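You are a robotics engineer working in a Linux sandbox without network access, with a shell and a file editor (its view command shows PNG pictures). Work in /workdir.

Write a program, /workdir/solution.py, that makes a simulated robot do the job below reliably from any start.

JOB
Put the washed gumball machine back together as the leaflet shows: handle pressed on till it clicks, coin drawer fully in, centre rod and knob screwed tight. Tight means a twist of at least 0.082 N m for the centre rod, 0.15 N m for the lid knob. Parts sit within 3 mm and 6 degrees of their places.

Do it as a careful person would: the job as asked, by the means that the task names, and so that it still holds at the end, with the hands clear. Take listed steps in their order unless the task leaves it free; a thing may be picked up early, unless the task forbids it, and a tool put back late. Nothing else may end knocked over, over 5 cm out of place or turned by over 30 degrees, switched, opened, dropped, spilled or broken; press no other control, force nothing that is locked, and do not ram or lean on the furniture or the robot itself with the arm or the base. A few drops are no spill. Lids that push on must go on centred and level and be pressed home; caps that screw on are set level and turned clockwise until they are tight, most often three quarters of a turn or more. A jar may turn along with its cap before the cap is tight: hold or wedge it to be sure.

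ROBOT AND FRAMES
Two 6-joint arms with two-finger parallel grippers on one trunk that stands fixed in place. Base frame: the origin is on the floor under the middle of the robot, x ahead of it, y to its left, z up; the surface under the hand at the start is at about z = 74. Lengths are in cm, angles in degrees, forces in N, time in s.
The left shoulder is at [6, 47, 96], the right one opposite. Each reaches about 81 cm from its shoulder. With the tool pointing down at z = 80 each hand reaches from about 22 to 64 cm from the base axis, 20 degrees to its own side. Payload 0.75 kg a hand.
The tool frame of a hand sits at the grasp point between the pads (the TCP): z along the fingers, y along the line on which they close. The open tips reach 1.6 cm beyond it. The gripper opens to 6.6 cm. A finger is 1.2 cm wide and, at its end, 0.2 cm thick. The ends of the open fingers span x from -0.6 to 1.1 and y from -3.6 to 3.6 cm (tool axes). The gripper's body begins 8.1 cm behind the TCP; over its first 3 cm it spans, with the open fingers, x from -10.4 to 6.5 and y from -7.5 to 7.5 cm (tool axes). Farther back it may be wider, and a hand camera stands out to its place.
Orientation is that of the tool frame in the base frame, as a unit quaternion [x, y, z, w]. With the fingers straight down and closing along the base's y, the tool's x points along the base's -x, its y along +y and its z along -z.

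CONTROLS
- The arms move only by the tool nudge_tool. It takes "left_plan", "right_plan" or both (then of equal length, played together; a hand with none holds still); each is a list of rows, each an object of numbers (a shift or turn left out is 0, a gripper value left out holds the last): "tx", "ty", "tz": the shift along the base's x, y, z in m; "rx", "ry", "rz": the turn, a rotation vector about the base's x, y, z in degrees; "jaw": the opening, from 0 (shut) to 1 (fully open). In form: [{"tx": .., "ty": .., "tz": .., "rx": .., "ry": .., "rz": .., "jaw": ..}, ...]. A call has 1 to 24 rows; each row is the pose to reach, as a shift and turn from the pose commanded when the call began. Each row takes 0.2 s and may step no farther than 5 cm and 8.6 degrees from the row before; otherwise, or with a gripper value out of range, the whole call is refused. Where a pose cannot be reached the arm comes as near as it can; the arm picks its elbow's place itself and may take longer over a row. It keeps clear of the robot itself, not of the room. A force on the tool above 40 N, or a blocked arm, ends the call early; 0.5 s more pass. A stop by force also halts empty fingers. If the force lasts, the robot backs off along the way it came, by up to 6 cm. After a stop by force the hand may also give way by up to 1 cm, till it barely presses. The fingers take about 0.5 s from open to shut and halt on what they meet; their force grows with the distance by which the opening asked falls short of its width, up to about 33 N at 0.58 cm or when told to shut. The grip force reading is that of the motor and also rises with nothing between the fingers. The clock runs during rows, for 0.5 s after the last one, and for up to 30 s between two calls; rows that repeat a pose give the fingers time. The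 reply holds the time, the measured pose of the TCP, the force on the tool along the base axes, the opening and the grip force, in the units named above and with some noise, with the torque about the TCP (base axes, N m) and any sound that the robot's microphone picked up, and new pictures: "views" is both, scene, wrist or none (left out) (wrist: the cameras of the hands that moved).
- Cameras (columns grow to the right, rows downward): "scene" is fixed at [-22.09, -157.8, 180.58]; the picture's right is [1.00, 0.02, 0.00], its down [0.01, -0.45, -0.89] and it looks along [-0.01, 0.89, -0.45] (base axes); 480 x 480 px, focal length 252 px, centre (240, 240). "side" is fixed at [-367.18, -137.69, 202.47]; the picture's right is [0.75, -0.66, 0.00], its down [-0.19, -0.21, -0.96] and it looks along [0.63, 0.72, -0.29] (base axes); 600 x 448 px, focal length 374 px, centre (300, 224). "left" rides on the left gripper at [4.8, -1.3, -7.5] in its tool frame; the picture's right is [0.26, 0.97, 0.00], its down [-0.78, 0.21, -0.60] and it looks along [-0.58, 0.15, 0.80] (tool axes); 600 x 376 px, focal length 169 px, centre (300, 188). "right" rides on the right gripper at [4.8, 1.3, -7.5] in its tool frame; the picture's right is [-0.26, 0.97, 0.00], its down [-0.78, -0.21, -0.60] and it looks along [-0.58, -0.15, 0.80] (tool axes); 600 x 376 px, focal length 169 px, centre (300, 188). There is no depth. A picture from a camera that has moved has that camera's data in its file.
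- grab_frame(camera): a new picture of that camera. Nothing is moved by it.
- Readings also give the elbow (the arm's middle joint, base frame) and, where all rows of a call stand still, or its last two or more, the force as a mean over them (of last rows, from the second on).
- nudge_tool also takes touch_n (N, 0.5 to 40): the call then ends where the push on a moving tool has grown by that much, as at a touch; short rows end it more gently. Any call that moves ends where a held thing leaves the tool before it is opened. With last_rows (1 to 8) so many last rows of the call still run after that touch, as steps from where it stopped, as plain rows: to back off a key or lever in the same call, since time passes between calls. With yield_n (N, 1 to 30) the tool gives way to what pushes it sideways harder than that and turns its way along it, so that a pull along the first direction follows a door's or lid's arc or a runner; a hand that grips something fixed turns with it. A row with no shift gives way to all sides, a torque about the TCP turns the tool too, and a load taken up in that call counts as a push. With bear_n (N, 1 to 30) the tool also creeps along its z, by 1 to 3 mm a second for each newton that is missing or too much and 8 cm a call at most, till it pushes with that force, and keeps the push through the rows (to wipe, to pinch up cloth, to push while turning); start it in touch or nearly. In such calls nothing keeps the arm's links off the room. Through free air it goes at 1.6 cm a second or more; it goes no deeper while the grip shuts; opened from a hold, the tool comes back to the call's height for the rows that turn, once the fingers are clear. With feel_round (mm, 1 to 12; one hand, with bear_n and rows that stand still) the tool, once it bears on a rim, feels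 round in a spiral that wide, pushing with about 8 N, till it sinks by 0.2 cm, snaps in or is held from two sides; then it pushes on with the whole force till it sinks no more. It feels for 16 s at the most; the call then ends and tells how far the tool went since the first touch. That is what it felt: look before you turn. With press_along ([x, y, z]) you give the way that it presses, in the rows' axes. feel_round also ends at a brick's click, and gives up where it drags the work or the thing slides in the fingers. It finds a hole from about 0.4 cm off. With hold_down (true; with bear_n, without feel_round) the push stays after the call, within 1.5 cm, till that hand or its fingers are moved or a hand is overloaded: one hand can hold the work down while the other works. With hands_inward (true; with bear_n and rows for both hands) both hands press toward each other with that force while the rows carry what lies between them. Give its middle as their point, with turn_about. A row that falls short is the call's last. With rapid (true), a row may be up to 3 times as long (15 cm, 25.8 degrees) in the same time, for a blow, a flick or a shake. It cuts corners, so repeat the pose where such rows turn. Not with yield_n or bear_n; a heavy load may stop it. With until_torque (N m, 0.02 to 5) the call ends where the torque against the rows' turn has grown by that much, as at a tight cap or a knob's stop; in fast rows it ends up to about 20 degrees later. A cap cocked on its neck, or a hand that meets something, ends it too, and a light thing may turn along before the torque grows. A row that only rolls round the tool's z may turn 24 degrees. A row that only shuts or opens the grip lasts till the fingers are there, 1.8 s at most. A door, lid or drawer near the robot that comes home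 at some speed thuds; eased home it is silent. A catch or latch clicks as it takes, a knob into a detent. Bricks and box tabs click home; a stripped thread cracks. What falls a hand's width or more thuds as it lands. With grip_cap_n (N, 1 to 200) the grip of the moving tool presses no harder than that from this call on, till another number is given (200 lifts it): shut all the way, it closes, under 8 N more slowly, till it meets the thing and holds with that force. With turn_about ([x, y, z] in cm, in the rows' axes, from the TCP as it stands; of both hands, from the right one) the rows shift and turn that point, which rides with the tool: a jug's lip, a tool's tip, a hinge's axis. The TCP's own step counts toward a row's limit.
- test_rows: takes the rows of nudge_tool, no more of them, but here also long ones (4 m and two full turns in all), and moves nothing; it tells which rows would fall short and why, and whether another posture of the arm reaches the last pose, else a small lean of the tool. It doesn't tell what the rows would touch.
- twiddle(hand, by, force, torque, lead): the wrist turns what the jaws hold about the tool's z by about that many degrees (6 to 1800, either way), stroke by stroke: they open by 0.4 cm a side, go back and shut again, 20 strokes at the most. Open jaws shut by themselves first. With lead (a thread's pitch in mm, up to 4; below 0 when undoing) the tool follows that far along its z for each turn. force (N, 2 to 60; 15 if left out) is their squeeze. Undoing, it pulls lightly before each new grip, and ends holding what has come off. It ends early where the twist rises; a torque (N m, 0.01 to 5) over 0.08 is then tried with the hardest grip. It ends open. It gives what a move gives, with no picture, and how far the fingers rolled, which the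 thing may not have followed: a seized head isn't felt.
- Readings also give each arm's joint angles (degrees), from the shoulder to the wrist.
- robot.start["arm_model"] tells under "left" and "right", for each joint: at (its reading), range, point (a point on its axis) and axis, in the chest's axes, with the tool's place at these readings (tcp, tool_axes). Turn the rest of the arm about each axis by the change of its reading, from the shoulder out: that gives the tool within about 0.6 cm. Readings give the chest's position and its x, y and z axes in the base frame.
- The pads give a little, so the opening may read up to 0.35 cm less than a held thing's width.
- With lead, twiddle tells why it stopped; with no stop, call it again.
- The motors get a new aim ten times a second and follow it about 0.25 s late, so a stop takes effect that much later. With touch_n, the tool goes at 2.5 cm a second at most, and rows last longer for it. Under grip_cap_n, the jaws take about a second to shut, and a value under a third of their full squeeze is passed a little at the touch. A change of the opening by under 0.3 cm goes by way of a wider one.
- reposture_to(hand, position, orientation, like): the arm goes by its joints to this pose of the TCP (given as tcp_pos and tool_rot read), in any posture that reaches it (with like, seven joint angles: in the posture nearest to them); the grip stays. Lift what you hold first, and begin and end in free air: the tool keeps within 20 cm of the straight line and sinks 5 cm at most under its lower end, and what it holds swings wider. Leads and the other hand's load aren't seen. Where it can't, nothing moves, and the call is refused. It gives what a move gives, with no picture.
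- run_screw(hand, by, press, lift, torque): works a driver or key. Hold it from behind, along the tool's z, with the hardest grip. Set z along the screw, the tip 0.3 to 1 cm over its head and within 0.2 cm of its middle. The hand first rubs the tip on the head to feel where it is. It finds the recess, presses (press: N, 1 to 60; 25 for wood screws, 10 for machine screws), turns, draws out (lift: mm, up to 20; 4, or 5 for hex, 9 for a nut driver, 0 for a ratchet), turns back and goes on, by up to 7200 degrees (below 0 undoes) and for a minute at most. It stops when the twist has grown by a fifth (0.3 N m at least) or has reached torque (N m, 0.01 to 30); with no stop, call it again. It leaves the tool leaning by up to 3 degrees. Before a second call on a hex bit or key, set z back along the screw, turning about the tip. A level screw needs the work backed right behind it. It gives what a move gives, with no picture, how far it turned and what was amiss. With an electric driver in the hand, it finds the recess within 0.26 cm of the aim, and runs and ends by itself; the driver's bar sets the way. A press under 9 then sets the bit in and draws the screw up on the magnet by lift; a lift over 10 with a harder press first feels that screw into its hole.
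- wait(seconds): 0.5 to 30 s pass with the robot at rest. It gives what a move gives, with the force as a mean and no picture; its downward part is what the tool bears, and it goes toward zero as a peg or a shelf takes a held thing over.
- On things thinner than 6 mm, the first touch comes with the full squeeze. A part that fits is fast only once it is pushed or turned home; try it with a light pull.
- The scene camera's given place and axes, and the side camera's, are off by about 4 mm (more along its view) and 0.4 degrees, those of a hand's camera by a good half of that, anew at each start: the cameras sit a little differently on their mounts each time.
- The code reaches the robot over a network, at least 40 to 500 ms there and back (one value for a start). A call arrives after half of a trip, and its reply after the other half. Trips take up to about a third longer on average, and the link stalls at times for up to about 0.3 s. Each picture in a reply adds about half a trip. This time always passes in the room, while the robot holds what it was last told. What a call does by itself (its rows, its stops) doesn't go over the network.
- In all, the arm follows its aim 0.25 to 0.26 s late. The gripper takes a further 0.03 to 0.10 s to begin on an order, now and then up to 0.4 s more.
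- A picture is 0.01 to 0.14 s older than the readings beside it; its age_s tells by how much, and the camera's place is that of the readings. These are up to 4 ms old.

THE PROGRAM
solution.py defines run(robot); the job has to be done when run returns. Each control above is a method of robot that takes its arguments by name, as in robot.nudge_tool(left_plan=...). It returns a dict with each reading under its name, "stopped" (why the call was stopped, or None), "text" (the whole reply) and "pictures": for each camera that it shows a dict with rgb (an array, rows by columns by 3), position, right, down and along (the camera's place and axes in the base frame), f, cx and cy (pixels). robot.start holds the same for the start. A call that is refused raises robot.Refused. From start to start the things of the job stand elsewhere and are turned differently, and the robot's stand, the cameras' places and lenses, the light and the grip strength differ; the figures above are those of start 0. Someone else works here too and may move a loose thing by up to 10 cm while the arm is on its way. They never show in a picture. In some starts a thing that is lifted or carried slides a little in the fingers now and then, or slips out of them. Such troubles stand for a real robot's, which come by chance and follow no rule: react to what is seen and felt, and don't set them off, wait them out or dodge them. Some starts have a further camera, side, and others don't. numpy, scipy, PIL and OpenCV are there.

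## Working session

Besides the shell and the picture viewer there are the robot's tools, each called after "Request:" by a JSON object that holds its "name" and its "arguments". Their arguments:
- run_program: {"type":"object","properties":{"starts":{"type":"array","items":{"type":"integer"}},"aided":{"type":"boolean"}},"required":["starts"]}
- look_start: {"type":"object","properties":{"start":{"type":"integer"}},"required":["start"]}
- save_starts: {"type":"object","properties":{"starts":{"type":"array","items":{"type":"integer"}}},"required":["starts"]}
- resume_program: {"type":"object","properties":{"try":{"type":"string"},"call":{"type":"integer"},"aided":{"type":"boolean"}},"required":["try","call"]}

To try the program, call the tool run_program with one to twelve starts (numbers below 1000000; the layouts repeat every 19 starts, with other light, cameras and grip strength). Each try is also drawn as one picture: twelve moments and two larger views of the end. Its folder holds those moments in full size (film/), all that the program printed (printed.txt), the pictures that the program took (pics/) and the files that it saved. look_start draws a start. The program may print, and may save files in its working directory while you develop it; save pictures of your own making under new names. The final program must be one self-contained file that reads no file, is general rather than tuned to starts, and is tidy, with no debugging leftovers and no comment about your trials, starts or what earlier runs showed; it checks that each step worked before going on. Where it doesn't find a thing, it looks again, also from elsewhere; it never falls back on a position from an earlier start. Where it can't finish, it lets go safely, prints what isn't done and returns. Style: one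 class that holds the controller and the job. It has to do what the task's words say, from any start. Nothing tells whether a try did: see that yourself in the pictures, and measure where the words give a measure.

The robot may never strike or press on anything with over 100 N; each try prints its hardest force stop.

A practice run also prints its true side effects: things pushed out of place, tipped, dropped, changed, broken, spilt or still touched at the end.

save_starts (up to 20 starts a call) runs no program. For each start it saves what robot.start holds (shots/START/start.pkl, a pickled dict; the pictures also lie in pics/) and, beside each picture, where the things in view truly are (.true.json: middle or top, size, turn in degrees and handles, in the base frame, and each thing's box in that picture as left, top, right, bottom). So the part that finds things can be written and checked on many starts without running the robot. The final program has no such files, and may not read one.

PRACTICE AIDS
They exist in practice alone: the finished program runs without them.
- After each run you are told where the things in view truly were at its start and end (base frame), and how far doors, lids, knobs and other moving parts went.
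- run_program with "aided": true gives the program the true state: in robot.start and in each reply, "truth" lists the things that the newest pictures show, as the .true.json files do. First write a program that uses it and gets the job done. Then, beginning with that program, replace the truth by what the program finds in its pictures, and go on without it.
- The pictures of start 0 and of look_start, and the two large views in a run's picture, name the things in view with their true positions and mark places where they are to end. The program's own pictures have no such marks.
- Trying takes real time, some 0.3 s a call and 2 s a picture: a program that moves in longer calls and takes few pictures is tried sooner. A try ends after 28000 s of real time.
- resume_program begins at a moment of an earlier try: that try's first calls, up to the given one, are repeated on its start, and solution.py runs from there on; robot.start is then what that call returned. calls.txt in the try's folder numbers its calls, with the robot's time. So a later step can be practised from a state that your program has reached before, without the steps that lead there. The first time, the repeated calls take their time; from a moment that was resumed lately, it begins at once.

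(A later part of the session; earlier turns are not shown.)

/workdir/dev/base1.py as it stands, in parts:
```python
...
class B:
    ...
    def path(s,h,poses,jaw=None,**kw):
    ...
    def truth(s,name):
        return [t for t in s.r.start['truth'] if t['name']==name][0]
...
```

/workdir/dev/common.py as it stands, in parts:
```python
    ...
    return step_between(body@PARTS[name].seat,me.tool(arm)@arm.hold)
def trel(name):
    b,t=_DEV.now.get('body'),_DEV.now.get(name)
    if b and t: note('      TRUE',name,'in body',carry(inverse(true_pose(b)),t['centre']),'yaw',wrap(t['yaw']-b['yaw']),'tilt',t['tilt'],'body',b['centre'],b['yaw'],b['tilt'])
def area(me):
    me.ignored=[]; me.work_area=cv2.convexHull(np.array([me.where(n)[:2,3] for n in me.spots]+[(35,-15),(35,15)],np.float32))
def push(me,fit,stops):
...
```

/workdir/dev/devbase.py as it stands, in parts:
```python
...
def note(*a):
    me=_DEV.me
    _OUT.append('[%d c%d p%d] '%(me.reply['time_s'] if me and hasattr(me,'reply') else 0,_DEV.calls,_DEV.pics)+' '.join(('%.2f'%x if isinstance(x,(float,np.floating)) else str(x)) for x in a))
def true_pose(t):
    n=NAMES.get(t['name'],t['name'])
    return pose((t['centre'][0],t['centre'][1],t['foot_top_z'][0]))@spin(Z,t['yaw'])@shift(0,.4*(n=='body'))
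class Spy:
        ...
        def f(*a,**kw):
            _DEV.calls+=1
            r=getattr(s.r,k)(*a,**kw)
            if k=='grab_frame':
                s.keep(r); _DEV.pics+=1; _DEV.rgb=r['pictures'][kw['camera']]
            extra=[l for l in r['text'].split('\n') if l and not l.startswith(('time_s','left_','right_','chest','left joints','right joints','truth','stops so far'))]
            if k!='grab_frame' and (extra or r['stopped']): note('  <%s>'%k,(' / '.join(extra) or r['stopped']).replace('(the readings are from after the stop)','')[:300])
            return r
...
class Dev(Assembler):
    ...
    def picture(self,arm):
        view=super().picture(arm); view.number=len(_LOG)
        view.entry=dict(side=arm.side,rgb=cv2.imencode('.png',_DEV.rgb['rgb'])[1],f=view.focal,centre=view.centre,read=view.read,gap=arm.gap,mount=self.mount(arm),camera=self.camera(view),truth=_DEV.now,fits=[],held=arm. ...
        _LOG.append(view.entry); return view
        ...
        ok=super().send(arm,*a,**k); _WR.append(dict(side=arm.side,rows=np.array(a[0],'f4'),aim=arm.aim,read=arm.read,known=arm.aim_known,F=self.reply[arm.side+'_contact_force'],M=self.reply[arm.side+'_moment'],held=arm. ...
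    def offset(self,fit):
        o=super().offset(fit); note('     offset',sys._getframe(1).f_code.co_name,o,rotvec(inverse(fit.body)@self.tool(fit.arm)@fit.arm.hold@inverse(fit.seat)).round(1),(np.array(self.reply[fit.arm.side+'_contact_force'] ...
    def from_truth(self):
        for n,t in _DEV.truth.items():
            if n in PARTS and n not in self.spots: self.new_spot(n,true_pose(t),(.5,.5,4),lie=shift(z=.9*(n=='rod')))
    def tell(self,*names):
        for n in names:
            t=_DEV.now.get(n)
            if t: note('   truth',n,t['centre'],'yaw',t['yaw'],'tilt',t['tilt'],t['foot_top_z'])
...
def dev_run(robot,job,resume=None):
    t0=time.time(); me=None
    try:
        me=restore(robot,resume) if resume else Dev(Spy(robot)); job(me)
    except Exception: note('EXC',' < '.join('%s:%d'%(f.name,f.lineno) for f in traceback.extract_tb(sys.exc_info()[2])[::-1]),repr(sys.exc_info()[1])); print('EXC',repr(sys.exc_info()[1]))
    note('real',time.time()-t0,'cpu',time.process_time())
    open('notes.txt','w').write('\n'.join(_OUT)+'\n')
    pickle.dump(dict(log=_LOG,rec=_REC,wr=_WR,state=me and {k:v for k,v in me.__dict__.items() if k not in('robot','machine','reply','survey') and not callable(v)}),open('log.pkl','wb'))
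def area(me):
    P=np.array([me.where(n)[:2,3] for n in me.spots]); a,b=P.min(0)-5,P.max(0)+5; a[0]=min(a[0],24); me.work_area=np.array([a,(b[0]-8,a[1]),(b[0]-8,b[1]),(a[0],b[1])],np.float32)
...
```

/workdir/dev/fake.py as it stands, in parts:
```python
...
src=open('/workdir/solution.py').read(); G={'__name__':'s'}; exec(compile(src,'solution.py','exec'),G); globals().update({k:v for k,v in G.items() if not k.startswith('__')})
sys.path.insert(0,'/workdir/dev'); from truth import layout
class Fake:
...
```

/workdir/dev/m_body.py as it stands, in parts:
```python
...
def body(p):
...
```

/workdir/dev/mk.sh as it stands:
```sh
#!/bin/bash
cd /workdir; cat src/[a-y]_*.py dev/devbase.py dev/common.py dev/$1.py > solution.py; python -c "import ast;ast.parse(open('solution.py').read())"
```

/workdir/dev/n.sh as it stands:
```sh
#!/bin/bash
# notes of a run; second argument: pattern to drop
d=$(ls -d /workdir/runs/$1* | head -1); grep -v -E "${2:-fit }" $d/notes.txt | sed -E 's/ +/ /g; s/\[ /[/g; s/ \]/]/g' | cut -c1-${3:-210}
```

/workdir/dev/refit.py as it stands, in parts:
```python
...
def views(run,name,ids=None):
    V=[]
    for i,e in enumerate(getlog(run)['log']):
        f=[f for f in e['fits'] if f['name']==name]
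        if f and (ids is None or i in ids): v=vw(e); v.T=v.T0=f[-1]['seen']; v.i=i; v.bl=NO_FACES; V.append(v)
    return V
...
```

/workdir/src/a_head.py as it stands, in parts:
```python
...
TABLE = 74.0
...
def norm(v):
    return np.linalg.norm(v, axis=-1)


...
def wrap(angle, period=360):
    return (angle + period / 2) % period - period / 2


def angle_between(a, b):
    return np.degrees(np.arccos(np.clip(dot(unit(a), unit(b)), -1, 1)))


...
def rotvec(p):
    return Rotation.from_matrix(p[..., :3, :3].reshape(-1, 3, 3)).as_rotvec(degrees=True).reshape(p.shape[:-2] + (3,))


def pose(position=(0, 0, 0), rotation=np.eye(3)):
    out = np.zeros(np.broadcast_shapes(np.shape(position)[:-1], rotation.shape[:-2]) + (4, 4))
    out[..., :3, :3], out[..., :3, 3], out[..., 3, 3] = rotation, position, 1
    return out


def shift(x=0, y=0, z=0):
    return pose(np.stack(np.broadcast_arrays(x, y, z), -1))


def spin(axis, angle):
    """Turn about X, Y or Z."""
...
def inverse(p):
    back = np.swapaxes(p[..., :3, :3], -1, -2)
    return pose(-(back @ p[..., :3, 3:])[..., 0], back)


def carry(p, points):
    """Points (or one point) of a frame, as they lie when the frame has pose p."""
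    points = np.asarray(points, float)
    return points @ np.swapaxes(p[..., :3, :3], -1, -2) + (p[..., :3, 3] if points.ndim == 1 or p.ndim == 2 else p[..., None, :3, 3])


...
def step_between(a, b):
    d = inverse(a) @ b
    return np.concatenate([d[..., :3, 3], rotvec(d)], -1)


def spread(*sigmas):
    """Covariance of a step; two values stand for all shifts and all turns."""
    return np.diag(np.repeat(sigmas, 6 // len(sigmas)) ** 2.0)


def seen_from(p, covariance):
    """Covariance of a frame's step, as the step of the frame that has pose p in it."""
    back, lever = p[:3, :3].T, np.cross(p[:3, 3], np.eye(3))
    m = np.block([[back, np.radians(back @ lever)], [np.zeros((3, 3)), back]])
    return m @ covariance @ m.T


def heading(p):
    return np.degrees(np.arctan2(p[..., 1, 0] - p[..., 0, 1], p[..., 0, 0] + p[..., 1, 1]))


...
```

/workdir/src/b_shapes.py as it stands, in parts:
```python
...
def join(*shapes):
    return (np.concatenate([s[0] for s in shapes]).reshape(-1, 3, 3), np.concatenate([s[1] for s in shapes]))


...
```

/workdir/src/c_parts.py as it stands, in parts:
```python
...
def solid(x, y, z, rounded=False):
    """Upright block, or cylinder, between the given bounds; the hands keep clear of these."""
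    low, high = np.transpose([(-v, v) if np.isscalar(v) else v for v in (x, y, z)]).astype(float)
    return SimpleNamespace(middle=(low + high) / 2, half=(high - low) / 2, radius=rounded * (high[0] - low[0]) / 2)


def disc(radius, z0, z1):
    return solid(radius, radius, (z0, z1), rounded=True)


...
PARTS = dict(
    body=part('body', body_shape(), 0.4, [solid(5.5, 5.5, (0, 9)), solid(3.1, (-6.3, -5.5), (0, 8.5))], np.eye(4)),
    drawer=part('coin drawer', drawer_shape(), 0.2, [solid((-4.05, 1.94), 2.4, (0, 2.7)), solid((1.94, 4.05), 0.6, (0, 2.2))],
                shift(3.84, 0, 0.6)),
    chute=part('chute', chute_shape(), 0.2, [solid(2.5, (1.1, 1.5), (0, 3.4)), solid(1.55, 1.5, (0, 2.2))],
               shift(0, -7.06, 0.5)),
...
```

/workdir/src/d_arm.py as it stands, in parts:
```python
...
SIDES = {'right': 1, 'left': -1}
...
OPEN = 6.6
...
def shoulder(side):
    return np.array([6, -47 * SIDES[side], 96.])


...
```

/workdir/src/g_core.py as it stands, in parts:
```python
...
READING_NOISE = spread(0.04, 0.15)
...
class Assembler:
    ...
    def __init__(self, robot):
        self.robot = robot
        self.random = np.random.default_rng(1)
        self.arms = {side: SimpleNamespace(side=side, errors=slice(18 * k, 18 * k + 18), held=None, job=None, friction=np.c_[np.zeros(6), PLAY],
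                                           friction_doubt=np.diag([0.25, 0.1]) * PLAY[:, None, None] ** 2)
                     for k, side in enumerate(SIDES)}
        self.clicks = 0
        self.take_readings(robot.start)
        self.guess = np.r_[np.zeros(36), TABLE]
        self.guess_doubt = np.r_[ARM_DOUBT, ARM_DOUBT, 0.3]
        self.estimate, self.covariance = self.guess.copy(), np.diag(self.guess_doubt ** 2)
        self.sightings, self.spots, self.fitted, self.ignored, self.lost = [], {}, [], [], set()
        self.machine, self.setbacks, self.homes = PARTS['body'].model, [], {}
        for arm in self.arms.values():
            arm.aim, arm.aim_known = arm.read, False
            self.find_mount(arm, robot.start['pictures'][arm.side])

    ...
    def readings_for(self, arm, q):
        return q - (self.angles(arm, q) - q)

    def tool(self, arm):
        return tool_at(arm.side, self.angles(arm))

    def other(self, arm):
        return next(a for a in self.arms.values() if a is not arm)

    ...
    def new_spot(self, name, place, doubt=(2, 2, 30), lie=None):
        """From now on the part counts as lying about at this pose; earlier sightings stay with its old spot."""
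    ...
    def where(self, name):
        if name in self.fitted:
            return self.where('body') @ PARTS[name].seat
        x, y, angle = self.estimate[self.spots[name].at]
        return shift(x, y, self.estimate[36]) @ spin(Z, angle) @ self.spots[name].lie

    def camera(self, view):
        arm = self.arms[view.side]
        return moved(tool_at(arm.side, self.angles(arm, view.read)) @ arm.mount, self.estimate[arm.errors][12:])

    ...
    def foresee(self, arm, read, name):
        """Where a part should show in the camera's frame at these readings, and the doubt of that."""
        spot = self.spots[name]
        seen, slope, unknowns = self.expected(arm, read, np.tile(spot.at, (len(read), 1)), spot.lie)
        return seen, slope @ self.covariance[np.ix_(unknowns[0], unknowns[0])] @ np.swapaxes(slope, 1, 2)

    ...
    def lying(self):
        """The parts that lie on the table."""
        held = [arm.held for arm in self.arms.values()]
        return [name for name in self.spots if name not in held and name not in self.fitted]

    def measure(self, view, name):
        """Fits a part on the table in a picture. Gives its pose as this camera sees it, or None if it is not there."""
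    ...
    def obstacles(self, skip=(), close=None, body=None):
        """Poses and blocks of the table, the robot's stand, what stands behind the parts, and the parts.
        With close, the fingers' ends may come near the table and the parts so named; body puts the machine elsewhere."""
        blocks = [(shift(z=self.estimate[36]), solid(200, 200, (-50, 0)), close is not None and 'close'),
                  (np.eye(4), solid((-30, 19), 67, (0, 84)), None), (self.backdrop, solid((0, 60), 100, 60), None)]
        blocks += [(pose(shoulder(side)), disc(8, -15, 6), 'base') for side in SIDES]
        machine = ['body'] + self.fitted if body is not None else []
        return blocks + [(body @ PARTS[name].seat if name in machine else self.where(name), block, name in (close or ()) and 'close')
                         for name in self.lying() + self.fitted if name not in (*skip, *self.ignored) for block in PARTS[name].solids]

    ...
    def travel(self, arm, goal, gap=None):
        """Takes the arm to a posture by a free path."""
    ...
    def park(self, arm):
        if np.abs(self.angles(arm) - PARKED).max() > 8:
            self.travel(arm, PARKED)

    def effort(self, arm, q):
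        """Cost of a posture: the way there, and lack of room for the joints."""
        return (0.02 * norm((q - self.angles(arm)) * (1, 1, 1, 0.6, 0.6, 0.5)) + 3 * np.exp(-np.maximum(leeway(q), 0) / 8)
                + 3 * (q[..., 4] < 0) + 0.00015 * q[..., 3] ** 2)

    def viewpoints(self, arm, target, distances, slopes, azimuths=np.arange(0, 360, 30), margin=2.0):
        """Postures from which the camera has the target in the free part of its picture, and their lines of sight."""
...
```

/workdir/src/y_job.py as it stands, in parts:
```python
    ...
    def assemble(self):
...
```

```bash
cd /workdir; export OMP_NUM_THREADS=1; cat > src/k_finding.py <<'E'

    # ------------------------------------------------------------ finding the parts

    def overlook(self, arm, target, distances=(30, 34), slopes=(55, 70, 85)):
        """Takes a picture of the table round a target from a place where none was taken yet."""
        q, eyes = self.viewpoints(arm, target, distances, slopes)
        if not len(q):
            return None
        cost = 0.5 * self.effort(arm, q) + 0.08 * angle_between(eyes - target, Z)
        for view in self.views:
            cost += 3 * np.exp(-norm(eyes - self.camera(view)[:3, 3]) / 8)
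        self.travel(arm, q[cost.argmin()], OPEN)
        self.views.append(self.picture(arm))
        return self.views[-1]

    def calibrate(self, arm, count):
        """Looks at the body from the postures that tell most about the arm's errors."""
        done = []
        for _ in range(count):
            q = self.viewpoints(arm, carry(self.where('body'), 5 * Z), [19, 24, 32], [35, 50, 65, 80], margin=3)[0]
            q = q[self.random.permutation(len(q))[:120]]
            if not len(q):
                return
            seen, doubt = self.foresee(arm, self.readings_for(arm, q), 'body')
            noise = np.array([seen_from(s, READING_NOISE) + spread(0.02, 0.1) for s in seen])
            gain = np.log(np.linalg.det(np.eye(6) + np.linalg.inv(noise) @ doubt))
            done.append(q[(self.effort(arm, q) - gain + 0.15 * norm(seen[:, :3, 3]) + sum(5 * (norm(q - d) < 40) for d in done)).argmin()])
            self.travel(arm, done[-1])
            view = self.picture(arm)
            for name in self.lying():
                if name == 'body' or norm((self.where(name) - self.camera(view))[:3, 3]) < 28:
                    self.measure(view, name)
E
python - <<'E'
import sys; sys.path.insert(0,'/workdir/dev'); from sub import *
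sub('src/g_core.py',"self.machine, self.setbacks, self.homes = PARTS['body'].model, [], {}","self.machine, self.setbacks, self.homes = PARTS['body'].model, [], {}\n        self.views, self.backdrop, self.unknown = [], shift(70, 0, TABLE) @ spin(Y, 25), [solid((20, 120), 100, (0, TABLE + 15))]")
sub('src/g_core.py',"blocks += [(pose(shoulder(side)), disc(8, -15, 6), 'base') for side in SIDES]","blocks += [(pose(shoulder(side)), disc(8, -15, 6), 'base') for side in SIDES] + [(np.eye(4), block, None) for block in self.unknown]")
cut('dev/devbase.py',"    def offset(self,fit):","    def from_truth","""    def offset(self,job,point=(0,0,0)):
        o=super().offset(job,point); note('     offset',sys._getframe(1).f_code.co_name,o,rotvec(inverse(job.body)@self.tool(job.arm)@job.arm.hold@inverse(job.seat)).round(1),(np.array(self.reply[job.arm.side+'_contact_force'])@job.body[:3,:3]).round(0)); return o
    def report(self,trouble):
        tb=traceback.extract_tb(trouble.__traceback__); note('TROUBLE',trouble,' < '.join('%s'%f.name for f in tb[::-1][:5])); print('T%d'%self.reply['time_s'],trouble)
    def twist(self,arm):
        t=super().twist(arm); note('     twist',t,'q6',arm.read[5],'lead',arm.aim[5]-arm.read[5],'gap',arm.gap); return t
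    def stroke(self,arm):
        a=arm.read[5]; r=super().stroke(arm); note('    stroke',r,abs(arm.read[5]-a),'z',self.tool(arm)[2,3]-self.estimate[36],'gap',arm.gap); return r
    def move(self,name,plan):
        note('MOVE',name,plan.cost,getattr(plan,'target',np.eye(4))[:2,3]); super().move(name,plan); self.tell(name)
    def drag(self,plan):
        e=plan.way[-1]; note('DRAG',plan.arm.side,e[:2,3],heading(e),plan.cost); super().drag(plan); note('  now',self.where('body')[:2,3],heading(self.where('body'))); self.tell('body')
    def take(self,name,plan):
        note('  take',name,plan.arm.side,'lean',plan.grasp.lean,'cost',getattr(plan,'cost',0)); super().take(name,plan); note('    gap',plan.arm.gap,'of',plan.grasp.width)
    def fetch(self,name):
        job=super().fetch(name); note('  fetched',name,'hold',step_between(inverse(job.grasp.tool)@spin(Z,job.grasp.about),job.arm.hold)); return job
    def is_seated(self,job):
        r=super().is_seated(job); note('  seated',r); trel(job.name); return r
    def install(self,name):
        note('INSTALL',name); super().install(name); note('DONE',name)
""")
open('/workdir/dev/common.py','w').write('''
def trel(name):
    b,t=_DEV.now.get('body'),_DEV.now.get(name)
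    if b and t: note('      TRUE',name,'in body',carry(inverse(true_pose(b)),t['centre']),'yaw',wrap(t['yaw']-b['yaw']),'tilt',t['tilt'],'body',b['centre'],b['yaw'],b['tilt'])
''')
open('/workdir/dev/x8.py','w').write('''
class Aided(Dev):
    def survey(self):
        self.from_truth()
        if 'body' not in self.spots: self.new_spot('body',shift(45,-8,74),(9,9,60))
        for arm in self.arms.values():
            self.park(self.other(arm)); s=-SIDES[arm.side]
            for x,y in ((35,8),(58,10),(58,36),(35,40)):
                v=self.overlook(arm,np.array([x,s*y,TABLE]))
                if v: self.from_truth(); self.measure(v,'body'); note('overlook',arm.side,x,y,self.camera(v)[:3,3])
        self.unknown=[]; self.from_truth()
        for v in self.views:
            for n in self.lying():
                if n!='body' and norm((self.where(n)-self.camera(v))[:3,3])<40: self.measure(v,n)
        self.backdrop=shift(max(self.where(n)[0,3] for n in self.spots)+9,0,74)@spin(Y,25); area(self)
        note('missing',set(PARTS)-set(self.spots))
        for arm in list(self.arms.values())[::-1]:
            self.park(self.other(arm)); self.calibrate(arm,3)
        note('SURVEYED')
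    def find(self,name):
        at=self.where(name)[:3,3]; arm=min(self.arms.values(),key=lambda a:norm(shoulder(a.side)-at)); self.park(self.other(arm))
        v=self.overlook(arm,at*(1,1,0)+TABLE*Z); t=_DEV.truth[name]; note('FIND',name); self.tell(name)
        if t['tilt']>5: raise ValueError('tilted')
        self.new_spot(name,true_pose(t),(.5,.5,4),lie=shift(z=round(t['foot_top_z'][0]-74,1))); self.measure(v,name)
def run(robot): dev_run(robot,lambda me:me.assemble())
Dev=Aided
''')
E
dev/mk.sh x8; timeout 300 python dev/fake.py 4 2>&1 | tail; grep -v 'fit ' /tmp/notes.txt | head -40 | cut -c1-200
```

```text
T57 the body is not where it was
T77 the body is not where it was
T97 the body is not where it was
T118 the body is not where it was
T138 the body is not where it was
T158 the body is not where it was
EXC RuntimeError('the body is not where it was')
[4 c5 p1] overlook right 35 8 [ 32.66  -9.36 105.09]
[8 c7 p2] overlook right 58 10 [ 55.62 -11.37 105.29]
[11 c9 p3] overlook right 58 36 [ 60.82 -36.02 108.65]
[14 c11 p4] overlook right 35 40 [ 38.   -39.99 107.78]
[21 c14 p5] overlook left 35 8 [ 33.38  10.67 108.77]
[24 c16 p6] overlook left 58 10 [ 56.56  12.33 105.19]
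[26 c18 p7] overlook left 58 36 [ 60.82  36.02 108.58]
[29 c20 p8] overlook left 35 40 [ 37.61  41.47 107.74]
[29 c20 p8] missing set()
[54 c34 p14] SURVEYED
[54 c34 p14] DRAG right [31.   3.5] 49.00 1.05
[54 c34 p14]   take body right lean -10.00 cost 1.05
[57 c36 p15] TROUBLE the body is not where it was lose < sight < take < take < drag
[68 c42 p16] FIND body
[68 c42 p16]    truth body [27.2, 0.5, 78.5] yaw -161.00 tilt 0 [74.0, 83.0]
[68 c42 p16] DRAG right [31.   3.5] 49.00 1.05
[68 c42 p16]   take body right lean -10.00 cost 1.05
[77 c45 p17] TROUBLE the body is not where it was lose < sight < take < take < drag
[89 c51 p18] FIND body
[89 c51 p18]    truth body [27.2, 0.5, 78.5] yaw -161.00 tilt 0 [74.0, 83.0]
[89 c51 p18] DRAG right [31.   3.5] 49.00 1.05
[89 c51 p18]   take body right lean -10.00 cost 1.05
[97 c54 p19] TROUBLE the body is not where it was lose < sight < take < take < drag
[109 c60 p20] FIND body
[109 c60 p20]    truth body [27.2, 0.5, 78.5] yaw -161.00 tilt 0 [74.0, 83.0]
[109 c60 p20] DRAG right [31.   3.5] 49.00 1.05
[109 c60 p20]   take body right lean -10.00 cost 1.05
[118 c63 p21] TROUBLE the body is not where it was lose < sight < take < take < drag
[130 c69 p22] FIND body
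[130 c69 p22]    truth body [27.2, 0.5, 78.5] yaw -161.00 tilt 0 [74.0, 83.0]
[130 c69 p22] DRAG right [31.   3.5] 49.00 1.05
[130 c69 p22]   take body right lean -10.00 cost 1.05
[138 c72 p23] TROUBLE the body is not where it was lose < sight < take < take < drag
[150 c78 p24] FIND body
[150 c78 p24]    truth body [27.2, 0.5, 78.5] yaw -161.00 tilt 0 [74.0, 83.0]
[150 c78 p24] DRAG right [31.   3.5] 49.00 1.05
[150 c78 p24]   take body right lean -10.00 cost 1.05
[158 c81 p25] TROUBLE the body is not where it was lose < sight < take < take < drag
[158 c81 p25] EXC lose:856 < sight:1460 < take:1476 < take:1994 < drag:1526 < drag:1992 < bring_body:1552 < persist:1916 < assemble:1930 < <lambda>:2056 < dev_run:2020 RuntimeError('the body is not wh
[158 c81 p25] real 55.44 cpu 55.34
```

Request:
{"name": "run_program", "arguments": {"starts": [4,6,9,13,1,7], "aided": true}}

```text
start 4: the program ran to its end; ended at 1849 s after 1025 calls; force stops 0; side effects: none; picture: runs/025_start4/film.png
truly, at the start (base frame, cm): gumball machine body middle [27.2, 0.5, 78.5], turned -161.0 degrees; coin drawer middle [33.1, 16.5, 75.3], turned 70.0 degrees; gumball chute middle [44.2, 41.3, 75.7], turned 118.0 degrees; coin plate middle [34.4, -26.1, 74.8], turned 55.0 degrees; dispensing wheel middle [38.9, 55.2, 75.0], turned -83.0 degrees; baffle plate middle [52.8, -27.8, 74.7], turned 163.0 degrees; globe ring middle [65.7, 36.8, 74.8], turned -76.0 degrees; gumball globe middle [48.2, 23.5, 79.0], turned 57.0 degrees; globe lid middle [30.5, 38.3, 75.1], turned -163.0 degrees; turning handle middle [42.7, 2.9, 75.2], turned 167.0 degrees; centre rod middle [40.3, -16.9, 81.9], turned -69.0 degrees; lid knob middle [47.6, -16.9, 74.9], turned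 -110.0 degrees; rod rest middle [40.3, -16.9, 75.5], turned -69.0 degrees; leaflet middle [78.4, 6.1, 87.3], turned -86.0 degrees
truly, at the end (base frame, cm): gumball machine body middle [28.3, 3.8, 78.5], turned 33.0 degrees; gumball chute middle [31.9, -1.7, 76.3], turned 33.0 degrees; coin plate middle [31.6, -1.2, 80.4], turned 33.0 degrees; dispensing wheel middle [28.1, 4.1, 81.2], turned 33.0 degrees; baffle plate middle [28.1, 4.3, 82.9], turned -147.0 degrees; globe ring middle [28.1, 4.2, 83.4], turned 132.0 degrees; gumball globe middle [28.0, 4.2, 88.3], turned 109.0 degrees; globe lid middle [28.0, 4.3, 93.7], turned 9.0 degrees; turning handle middle [32.1, -2.1, 79.5], turned 33.0 degrees; lid knob middle [28.1, 4.2, 95.8], turned -27.0 degrees

start 6: the program ran to its end; ended at 2179 s after 1266 calls; force stops 0; side effects: none; picture: runs/025_start6/film.png
truly, at the start (base frame, cm): gumball machine body middle [47.1, -11.0, 78.5], turned -65.0 degrees; coin drawer middle [69.5, -30.7, 75.3], turned -117.0 degrees; gumball chute middle [34.0, -12.7, 75.7], turned -85.0 degrees; coin plate middle [60.4, -19.3, 74.8], turned -10.0 degrees; dispensing wheel middle [38.8, 7.0, 75.0], turned -7.0 degrees; baffle plate middle [43.2, -42.2, 74.7], turned 164.0 degrees; globe ring middle [55.4, 32.0, 74.8], turned -165.0 degrees; gumball globe middle [61.3, 13.0, 79.0], turned 155.0 degrees; globe lid middle [36.9, 26.1, 75.1], turned -109.0 degrees; turning handle middle [46.7, -28.3, 75.2], turned -150.0 degrees; centre rod middle [55.3, -28.4, 81.9], turned -77.0 degrees; lid knob middle [38.0, -25.4, 74.9], turned 124.0 degrees; rod rest middle [55.3, -28.4, 75.5], turned -77.0 degrees
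truly, at the end (base frame, cm): gumball machine body middle [31.3, -8.5, 78.5], turned -98.0 degrees; dispensing wheel middle [31.7, -8.6, 81.2], turned -98.0 degrees; baffle plate middle [31.7, -8.5, 82.9], turned 82.0 degrees; globe ring middle [31.6, -8.5, 83.4], turned 162.0 degrees; gumball globe middle [31.6, -8.5, 88.3], turned 121.0 degrees; globe lid middle [31.6, -8.6, 93.7], turned -66.0 degrees; centre rod middle [31.7, -8.6, 88.6], turned -9.0 degrees; lid knob middle [31.7, -8.6, 95.8], turned -122.0 degrees; folded teal t-shirt middle [42.1, 54.0, 77.1], turned -89.0 degrees; folded teal t-shirt middle [42.0, 53.2, 75.0], turned -91.0 degrees

start 9: the program ran to its end; ended at 1624 s after 817 calls; force stops 0; side effects: gum lid is still touched; picture: runs/025_start9/film.png
truly, at the start (base frame, cm): gumball machine body middle [51.8, -14.8, 78.5], turned 20.0 degrees; coin drawer middle [30.9, -14.7, 75.3], turned 174.0 degrees; gumball chute middle [36.0, 2.1, 75.7], turned -116.0 degrees; coin plate middle [39.4, -49.0, 74.8], turned -129.0 degrees; dispensing wheel middle [29.0, 13.2, 75.0], turned -31.0 degrees; baffle plate middle [27.5, -39.3, 74.7], turned 106.0 degrees; globe ring middle [57.0, 18.4, 74.8], turned -18.0 degrees; gumball globe middle [58.8, 0.9, 79.0], turned 92.0 degrees; globe lid middle [36.7, 27.5, 75.1], turned -97.0 degrees; turning handle middle [27.3, -0.1, 75.2], turned 73.0 degrees; centre rod middle [37.9, -22.3, 81.9], turned -85.0 degrees; lid knob middle [51.4, -34.1, 74.9], turned 64.0 degrees; rod rest middle [37.9, -22.3, 75.5], turned -85.0 degrees
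truly, at the end (base frame, cm): gumball machine body middle [35.7, -6.7, 78.5], turned -175.0 degrees; coin drawer middle [31.9, -7.4, 75.9], turned -175.0 degrees; dispensing wheel middle [35.7, -7.2, 81.2], turned 66.0 degrees; baffle plate middle [35.7, -7.0, 82.9], turned 5.0 degrees; globe ring middle [35.8, -7.1, 83.4], turned -33.0 degrees; gumball globe middle [35.8, -7.1, 88.3], turned 84.0 degrees; globe lid middle [35.9, -7.2, 98.4], turned 103.0 degrees; centre rod middle [35.7, -7.1, 88.6], turned -167.0 degrees; lid knob middle [51.4, -34.1, 74.9], turned 64.0 degrees; rod rest middle [37.9, -22.3, 75.5], turned -85.0 degrees
T158 the coin drawer was missed
T1288 the body is not where it was
T1356 the body is not where it was
T1413 the body is not where it was
T1479 the body is not where it was
T1554 the body is not where it was
T1624 the body is not where it was
EXC RuntimeError('the body is not where it was')

start 13: the program ran to its end; ended at 161 s after 65 calls; force stops 0; side effects: gum body on the floor; picture: runs/025_start13/film.png
truly, at the start (base frame, cm): gumball machine body middle [46.5, -11.4, 78.5], turned -42.0 degrees; coin drawer middle [62.2, -24.7, 75.3], turned 6.0 degrees; gumball chute middle [66.1, -8.8, 75.7], turned -124.0 degrees; coin plate middle [37.8, -25.4, 74.8], turned 96.0 degrees; dispensing wheel middle [42.1, 6.1, 75.0], turned 112.0 degrees; baffle plate middle [73.5, -50.7, 74.7], turned 134.0 degrees; globe ring middle [63.8, 19.6, 74.8], turned 156.0 degrees; gumball globe middle [63.0, 3.0, 79.0], turned -90.0 degrees; globe lid middle [47.8, 23.6, 75.1], turned 36.0 degrees; turning handle middle [38.9, -46.4, 75.2], turned 29.0 degrees; centre rod middle [53.7, -40.7, 81.9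], turned -88.0 degrees; lid knob middle [63.6, -33.8, 74.9], turned 118.0 degrees; rod rest middle [53.7, -40.7, 75.5], turned -88.0 degrees
truly, at the end (base frame, cm): gumball machine body middle [76.0, 13.5, 5.5], turned -74.0 degrees; coin drawer middle [62.2, -24.7, 75.3], turned 6.0 degrees; gumball chute middle [66.1, -8.8, 75.7], turned -124.0 degrees; coin plate middle [37.8, -25.4, 74.8], turned 96.0 degrees; dispensing wheel middle [42.1, 6.1, 75.0], turned 112.0 degrees; baffle plate middle [73.5, -50.7, 74.7], turned 134.0 degrees; globe ring middle [63.8, 19.6, 74.8], turned 156.0 degrees; gumball globe middle [63.0, 3.0, 79.0], turned -90.0 degrees; globe lid middle [47.8, 23.6, 75.1], turned 36.0 degrees; turning handle middle [38.9, -46.4, 75.2], turned 29.0 degrees; centre rod middle [53.7, -40.7, 81.9], turned -88.0 degrees; lid knob middle [63.6, -33.8, 74.9], turned 118.0 degrees; folded teal t-shirt middle [47.1, 49.0, 77.1], turned -89.0 degrees; folded teal t-shirt middle [47.0, 48.2, 75.0], turned -91.0 degrees
T150 the body is not where it was
EXC ValueError('tilted')

start 1: the program ran to its end; ended at 2239 s after 1135 calls; force stops 0; side effects: gum lid is still touched; picture: runs/025_start1/film.png
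truly, at the start (base frame, cm): gumball machine body middle [40.5, 5.6, 78.5], turned -139.0 degrees; coin drawer middle [43.8, -11.2, 75.3], turned -169.0 degrees; gumball chute middle [55.4, 6.7, 75.7], turned 26.0 degrees; coin plate middle [29.6, -19.0, 74.8], turned 173.0 degrees; dispensing wheel middle [30.7, 28.6, 75.0], turned 9.0 degrees; baffle plate middle [52.1, -28.1, 74.7], turned 128.0 degrees; globe ring middle [59.6, 44.6, 74.8], turned -105.0 degrees; gumball globe middle [60.3, 19.7, 79.0], turned -74.0 degrees; globe lid middle [44.7, 28.4, 75.1], turned -75.0 degrees; turning handle middle [36.1, -14.9, 75.2], turned 62.0 degrees; centre rod middle [62.7, -7.6, 81.9], turned -98.0 degrees; lid knob middle [35.2, -34.6, 74.9], turned 117.0 degrees
truly, at the end (base frame, cm): gumball machine body middle [33.8, -3.2, 78.5], turned 29.0 degrees; coin drawer middle [37.5, -0.6, 75.9], turned 29.0 degrees; gumball chute middle [37.0, -9.0, 76.3], turned 29.0 degrees; coin plate middle [36.7, -8.4, 80.4], turned 29.0 degrees; dispensing wheel middle [33.6, -2.8, 81.2], turned 149.0 degrees; baffle plate middle [33.6, -2.9, 82.9], turned -151.0 degrees; globe ring middle [33.6, -2.9, 83.4], turned 169.0 degrees; gumball globe middle [33.7, -2.9, 88.3], turned -110.0 degrees; globe lid middle [33.7, -3.0, 98.7], turned -153.0 degrees; turning handle middle [37.2, -9.3, 79.5], turned -151.0 degrees; centre rod middle [33.6, -2.9, 88.6], turned 98.0 degrees; lid knob middle [35.2, -34.6, 74.9], turned 117.0 degrees; rod rest middle [62.7, -7.6, 75.5], turned -98.0 degrees
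T254 the coin drawer is not in its place
T601 the coin drawer does not go in
T765 the coin drawer is not in its place
T1645 the globe ring slipped out of the fingers
T1693 the globe ring slipped out of the fingers
T1915 the body is not where it was
T1973 the body is not where it was
T2033 the body is not where it was
T2098 the body is not where it was
T2175 the body is not where it was
T2238 the body is not where it was
EXC RuntimeError('the body is not where it was')

start 7: the program ran to its end; ended at 1031 s after 477 calls; force stops 1, the hardest at 40 N; side effects: none; picture: runs/025_start7/film.png
truly, at the start (base frame, cm): gumball machine body middle [64.7, -9.7, 78.5], turned 76.0 degrees; coin drawer middle [41.4, -18.8, 75.3], turned -89.0 degrees; gumball chute middle [46.7, -4.0, 75.7], turned 61.0 degrees; coin plate middle [38.2, 0.0, 74.8], turned 108.0 degrees; dispensing wheel middle [35.1, 15.4, 75.0], turned -178.0 degrees; baffle plate middle [69.3, -38.7, 74.7], turned 28.0 degrees; globe ring middle [61.9, 29.8, 74.8], turned -124.0 degrees; gumball globe middle [57.3, 9.2, 79.0], turned -166.0 degrees; globe lid middle [40.3, 31.4, 75.1], turned -34.0 degrees; turning handle middle [33.7, -19.0, 75.2], turned 156.0 degrees; centre rod middle [61.5, -22.5, 81.9], turned -75.0 degrees; lid knob middle [53.6, -16.3, 74.9], turned 85.0 degrees
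truly, at the end (base frame, cm): gumball machine body middle [32.9, -3.6, 78.5], turned -97.0 degrees; coin drawer middle [32.8, -7.5, 75.9], turned -97.0 degrees; coin plate middle [27.0, -3.0, 80.4], turned -97.0 degrees; dispensing wheel middle [33.3, -3.6, 81.2], turned -97.0 degrees; baffle plate middle [33.4, -3.5, 82.9], turned 84.0 degrees; globe ring middle [61.9, 29.8, 74.8], turned -124.0 degrees; gumball globe middle [57.3, 9.2, 79.0], turned -166.0 degrees; globe lid middle [40.3, 31.4, 75.1], turned -34.0 degrees; turning handle middle [26.0, -2.8, 79.5], turned -96.0 degrees; rod rest middle [61.5, -22.5, 75.5], turned -75.0 degrees; folded teal t-shirt middle [42.1, 59.0, 77.1], turned -89.0 degrees; folded teal t-shirt middle [42.0, 58.2, 75.0], turned -91.0 degrees
T250 a short move lies out of reach
T322 the coin drawer is not where it was
T854 the baffle plate was missed
T1021 the centre rod is not where it was
EXC ValueError('tilted')
```

```bash
cd /workdir; dev/n.sh 025_start13 'xxx' 170 | tail -32; ls runs/025_start13 runs/025_start13/film; tail -25 runs/025_start13/calls.txt | cut -c1-200
```

```text
[69 c27 p11] fit wheel pic 10 score 0.80 weight 117.74 share 0.57 off [0.07 0.07 0.09 -0.04 -0.15 -0.07] sd [0.1 0.1 0.1 0.3 0.3 0.4]
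[85 c32 p12] fit body pic 11 score 0.71 weight 388.82 share 0.80 off [0.03 0.03 0.05 0.07 -0.26 -0.19] sd [0.3 0.4 0.4 0.7 0.5 0.4]
[85 c32 p12] fit drawer pic 11 score 0.53 weight 93.53 share 0.25 off [0.17 0.03 -0.16 -0.16 -0.2 -0.22] sd [0.2 0.2 0.1 0.3 0.3 0.6]
[85 c32 p12] fit plate pic 11 score 0.73 weight 90.80 share 0.95 off [0.01 0.06 -0.15 -0.11 0.15 0.22] sd [0.2 0.2 0.1 0.3 0.3 0.9]
[85 c32 p12] fit handle pic 11 score -1 weight 0.00 share 0.00 off [0. 0. 0. 0. 0. 0.] sd [0.2 0.2 0.1 0.3 0.3 2.2]
[85 c32 p12] fit rod pic 11 score -1 weight 0.00 share 0.00 off [0. 0. 0. 0. 0. 0.] sd [0.1 0.2 0.1 0.3 0.3 2.4]
[85 c32 p12] fit knob pic 11 score -1 weight 0.00 share 0.00 off [0. 0. 0. 0. 0. 0.] sd [0.2 0.2 0.1 0.3 0.3 5.3]
[85 c32 p12] fit rest pic 11 score -1 weight 0.00 share 0.00 off [0. 0. 0. 0. 0. 0.] sd [0.2 0.2 0.1 0.3 0.3 0.7]
[96 c35 p13] fit body pic 12 score 0.71 weight 417.57 share 0.69 off [0.13 -0.02 0.05 0.03 -0.42 -0.15] sd [0.2 0.2 0.1 0.3 0.4 0.4]
[96 c35 p13] fit plate pic 12 score -1 weight 0.00 share 0.00 off [0. 0. 0. 0. 0. 0.] sd [0.1 0.2 0.1 0.3 0.3 0.6]
[96 c35 p13] fit wheel pic 12 score 0.86 weight 108.98 share 0.59 off [-0.03 -0.01 0.01 -0.07 0.01 -0.09] sd [0.1 0.1 0.1 0.3 0.3 0.4]
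[100 c37 p14] fit body pic 13 score 0.71 weight 275.14 share 0.52 off [0.01 -0.07 0.02 -0.1 -0.17 -0.03] sd [0.1 0.1 0.1 0.3 0.3 0.3]
[100 c37 p14] fit plate pic 13 score 0.66 weight 115.96 share 0.97 off [0.01 0.05 -0.01 -0.03 0.06 -0.18] sd [0.1 0.2 0.1 0.3 0.2 0.6]
[100 c37 p14] fit wheel pic 13 score -1 weight 0.00 share 0.00 off [0. 0. 0. 0. 0. 0.] sd [0.1 0.1 0.1 0.2 0.2 0.3]
[100 c37 p14] SURVEYED
[100 c37 p14] DRAG right [31. -3.5] 63.23 0.39
[100 c37 p14] take body right lean 0.00 cost 0.39
[110 c39 p15] fit body pic 14 score 0.72 weight 243.56 share 0.47 off [-0.1 0.01 0.08 -0.17 0.11 0.01] sd [0.1 0.1 0.1 0.2 0.2 0.2]
[112 c41 p16] fit body pic 15 score 0.67 weight 233.43 share 0.42 off [-0.08 -0. 0.08 -0.19 0.11 0.03] sd [0.1 0.1 0.1 0.2 0.2 0.2]
[118 c44 p16] gap 0.68 of 0.70
[122 c46 p17] fit body pic 16 score 0.61 weight 198.06 share 0.38 off [1.23 -0.23 -0.07 -0.54 0.6 -14.] sd [0.6 0.4 0.2 1.5 1.5 6.]
[129 c49 p18] fit body pic 17 score 0.60 weight 202.90 share 0.38 off [-0.26 -0.03 -0.06 -0.24 0.83 1.74] sd [0.6 0.4 0.2 1.5 1.5 6.]
[133 c51 p19] fit body pic 18 score 0.60 weight 200.41 share 0.37 off [-0.2 0.01 0.01 0.04 0.92 1.22] sd [0.6 0.4 0.2 1.5 1.5 6.]
[137 c53 p20] fit body pic 19 score 0.61 weight 206.28 share 0.38 off [-0.02 -0.07 -0.06 -0.54 -0.64 1.07] sd [0.6 0.4 0.2 1.5 1.5 6.]
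[141 c55 p21] fit body pic 20 score 0.64 weight 200.83 share 0.35 off [-0.44 -0.24 -0.14 -1.65 -2.06 7.44] sd [0.6 0.4 0.2 1.5 1.5 6.]
[147 c59 p21] <nudge_tool> heard: thud
[150 c60 p22] fit body pic 21 score 0.21 weight 263.21 share 0.59 off [0.96 0.78 0.02 0.06 -0.11 -9.59] sd [0.9 0.9 0.1 0.3 0.3 8.5]
[150 c60 p22] TROUBLE the body is not where it was lose < sight < drag < drag < bring_body
[160 c65 p23] FIND body
[160 c65 p23] truth body [76.0, 13.5, 5.5] yaw -74.00 tilt 90 [0.0, 11.0]
[160 c65 p23] EXC find:2054 < persist:1914 < assemble:1930 < <lambda>:2056 < dev_run:2020 ValueError('tilted')
[160 c65 p23] real 129.23 cpu 23.49
runs/025_start13:
calls.txt
film
film.png
log.pkl
notes.txt
pics
printed.txt
solution.py

runs/025_start13/film:
00_0s.png
01_16s.png
02_34s.png
03_42s.png
04_61s.png
05_78s.png
06_92s.png
07_111s.png
08_126s.png
09_133s.png
10_150s.png
11_161s.png
41 113.1 s grab_frame
42 115.0 s nudge_tool
43 116.5 s nudge_tool
44 118.0 s nudge_tool
45 122.1 s nudge_tool
46 122.3 s grab_frame
47 125.9 s nudge_tool
48 129.0 s nudge_tool
49 129.2 s grab_frame
50 133.2 s nudge_tool
51 133.3 s grab_frame
52 137.4 s nudge_tool
53 137.6 s grab_frame
54 141.8 s nudge_tool
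55 141.9 s grab_frame
56 144.8 s nudge_tool
57 146.2 s nudge_tool
58 147.7 s nudge_tool
59 150.0 s nudge_tool
60 150.2 s grab_frame
61 152.1 s nudge_tool
62 153.6 s nudge_tool
63 155.9 s nudge_tool
64 160.5 s nudge_tool
65 160.7 s grab_frame
```

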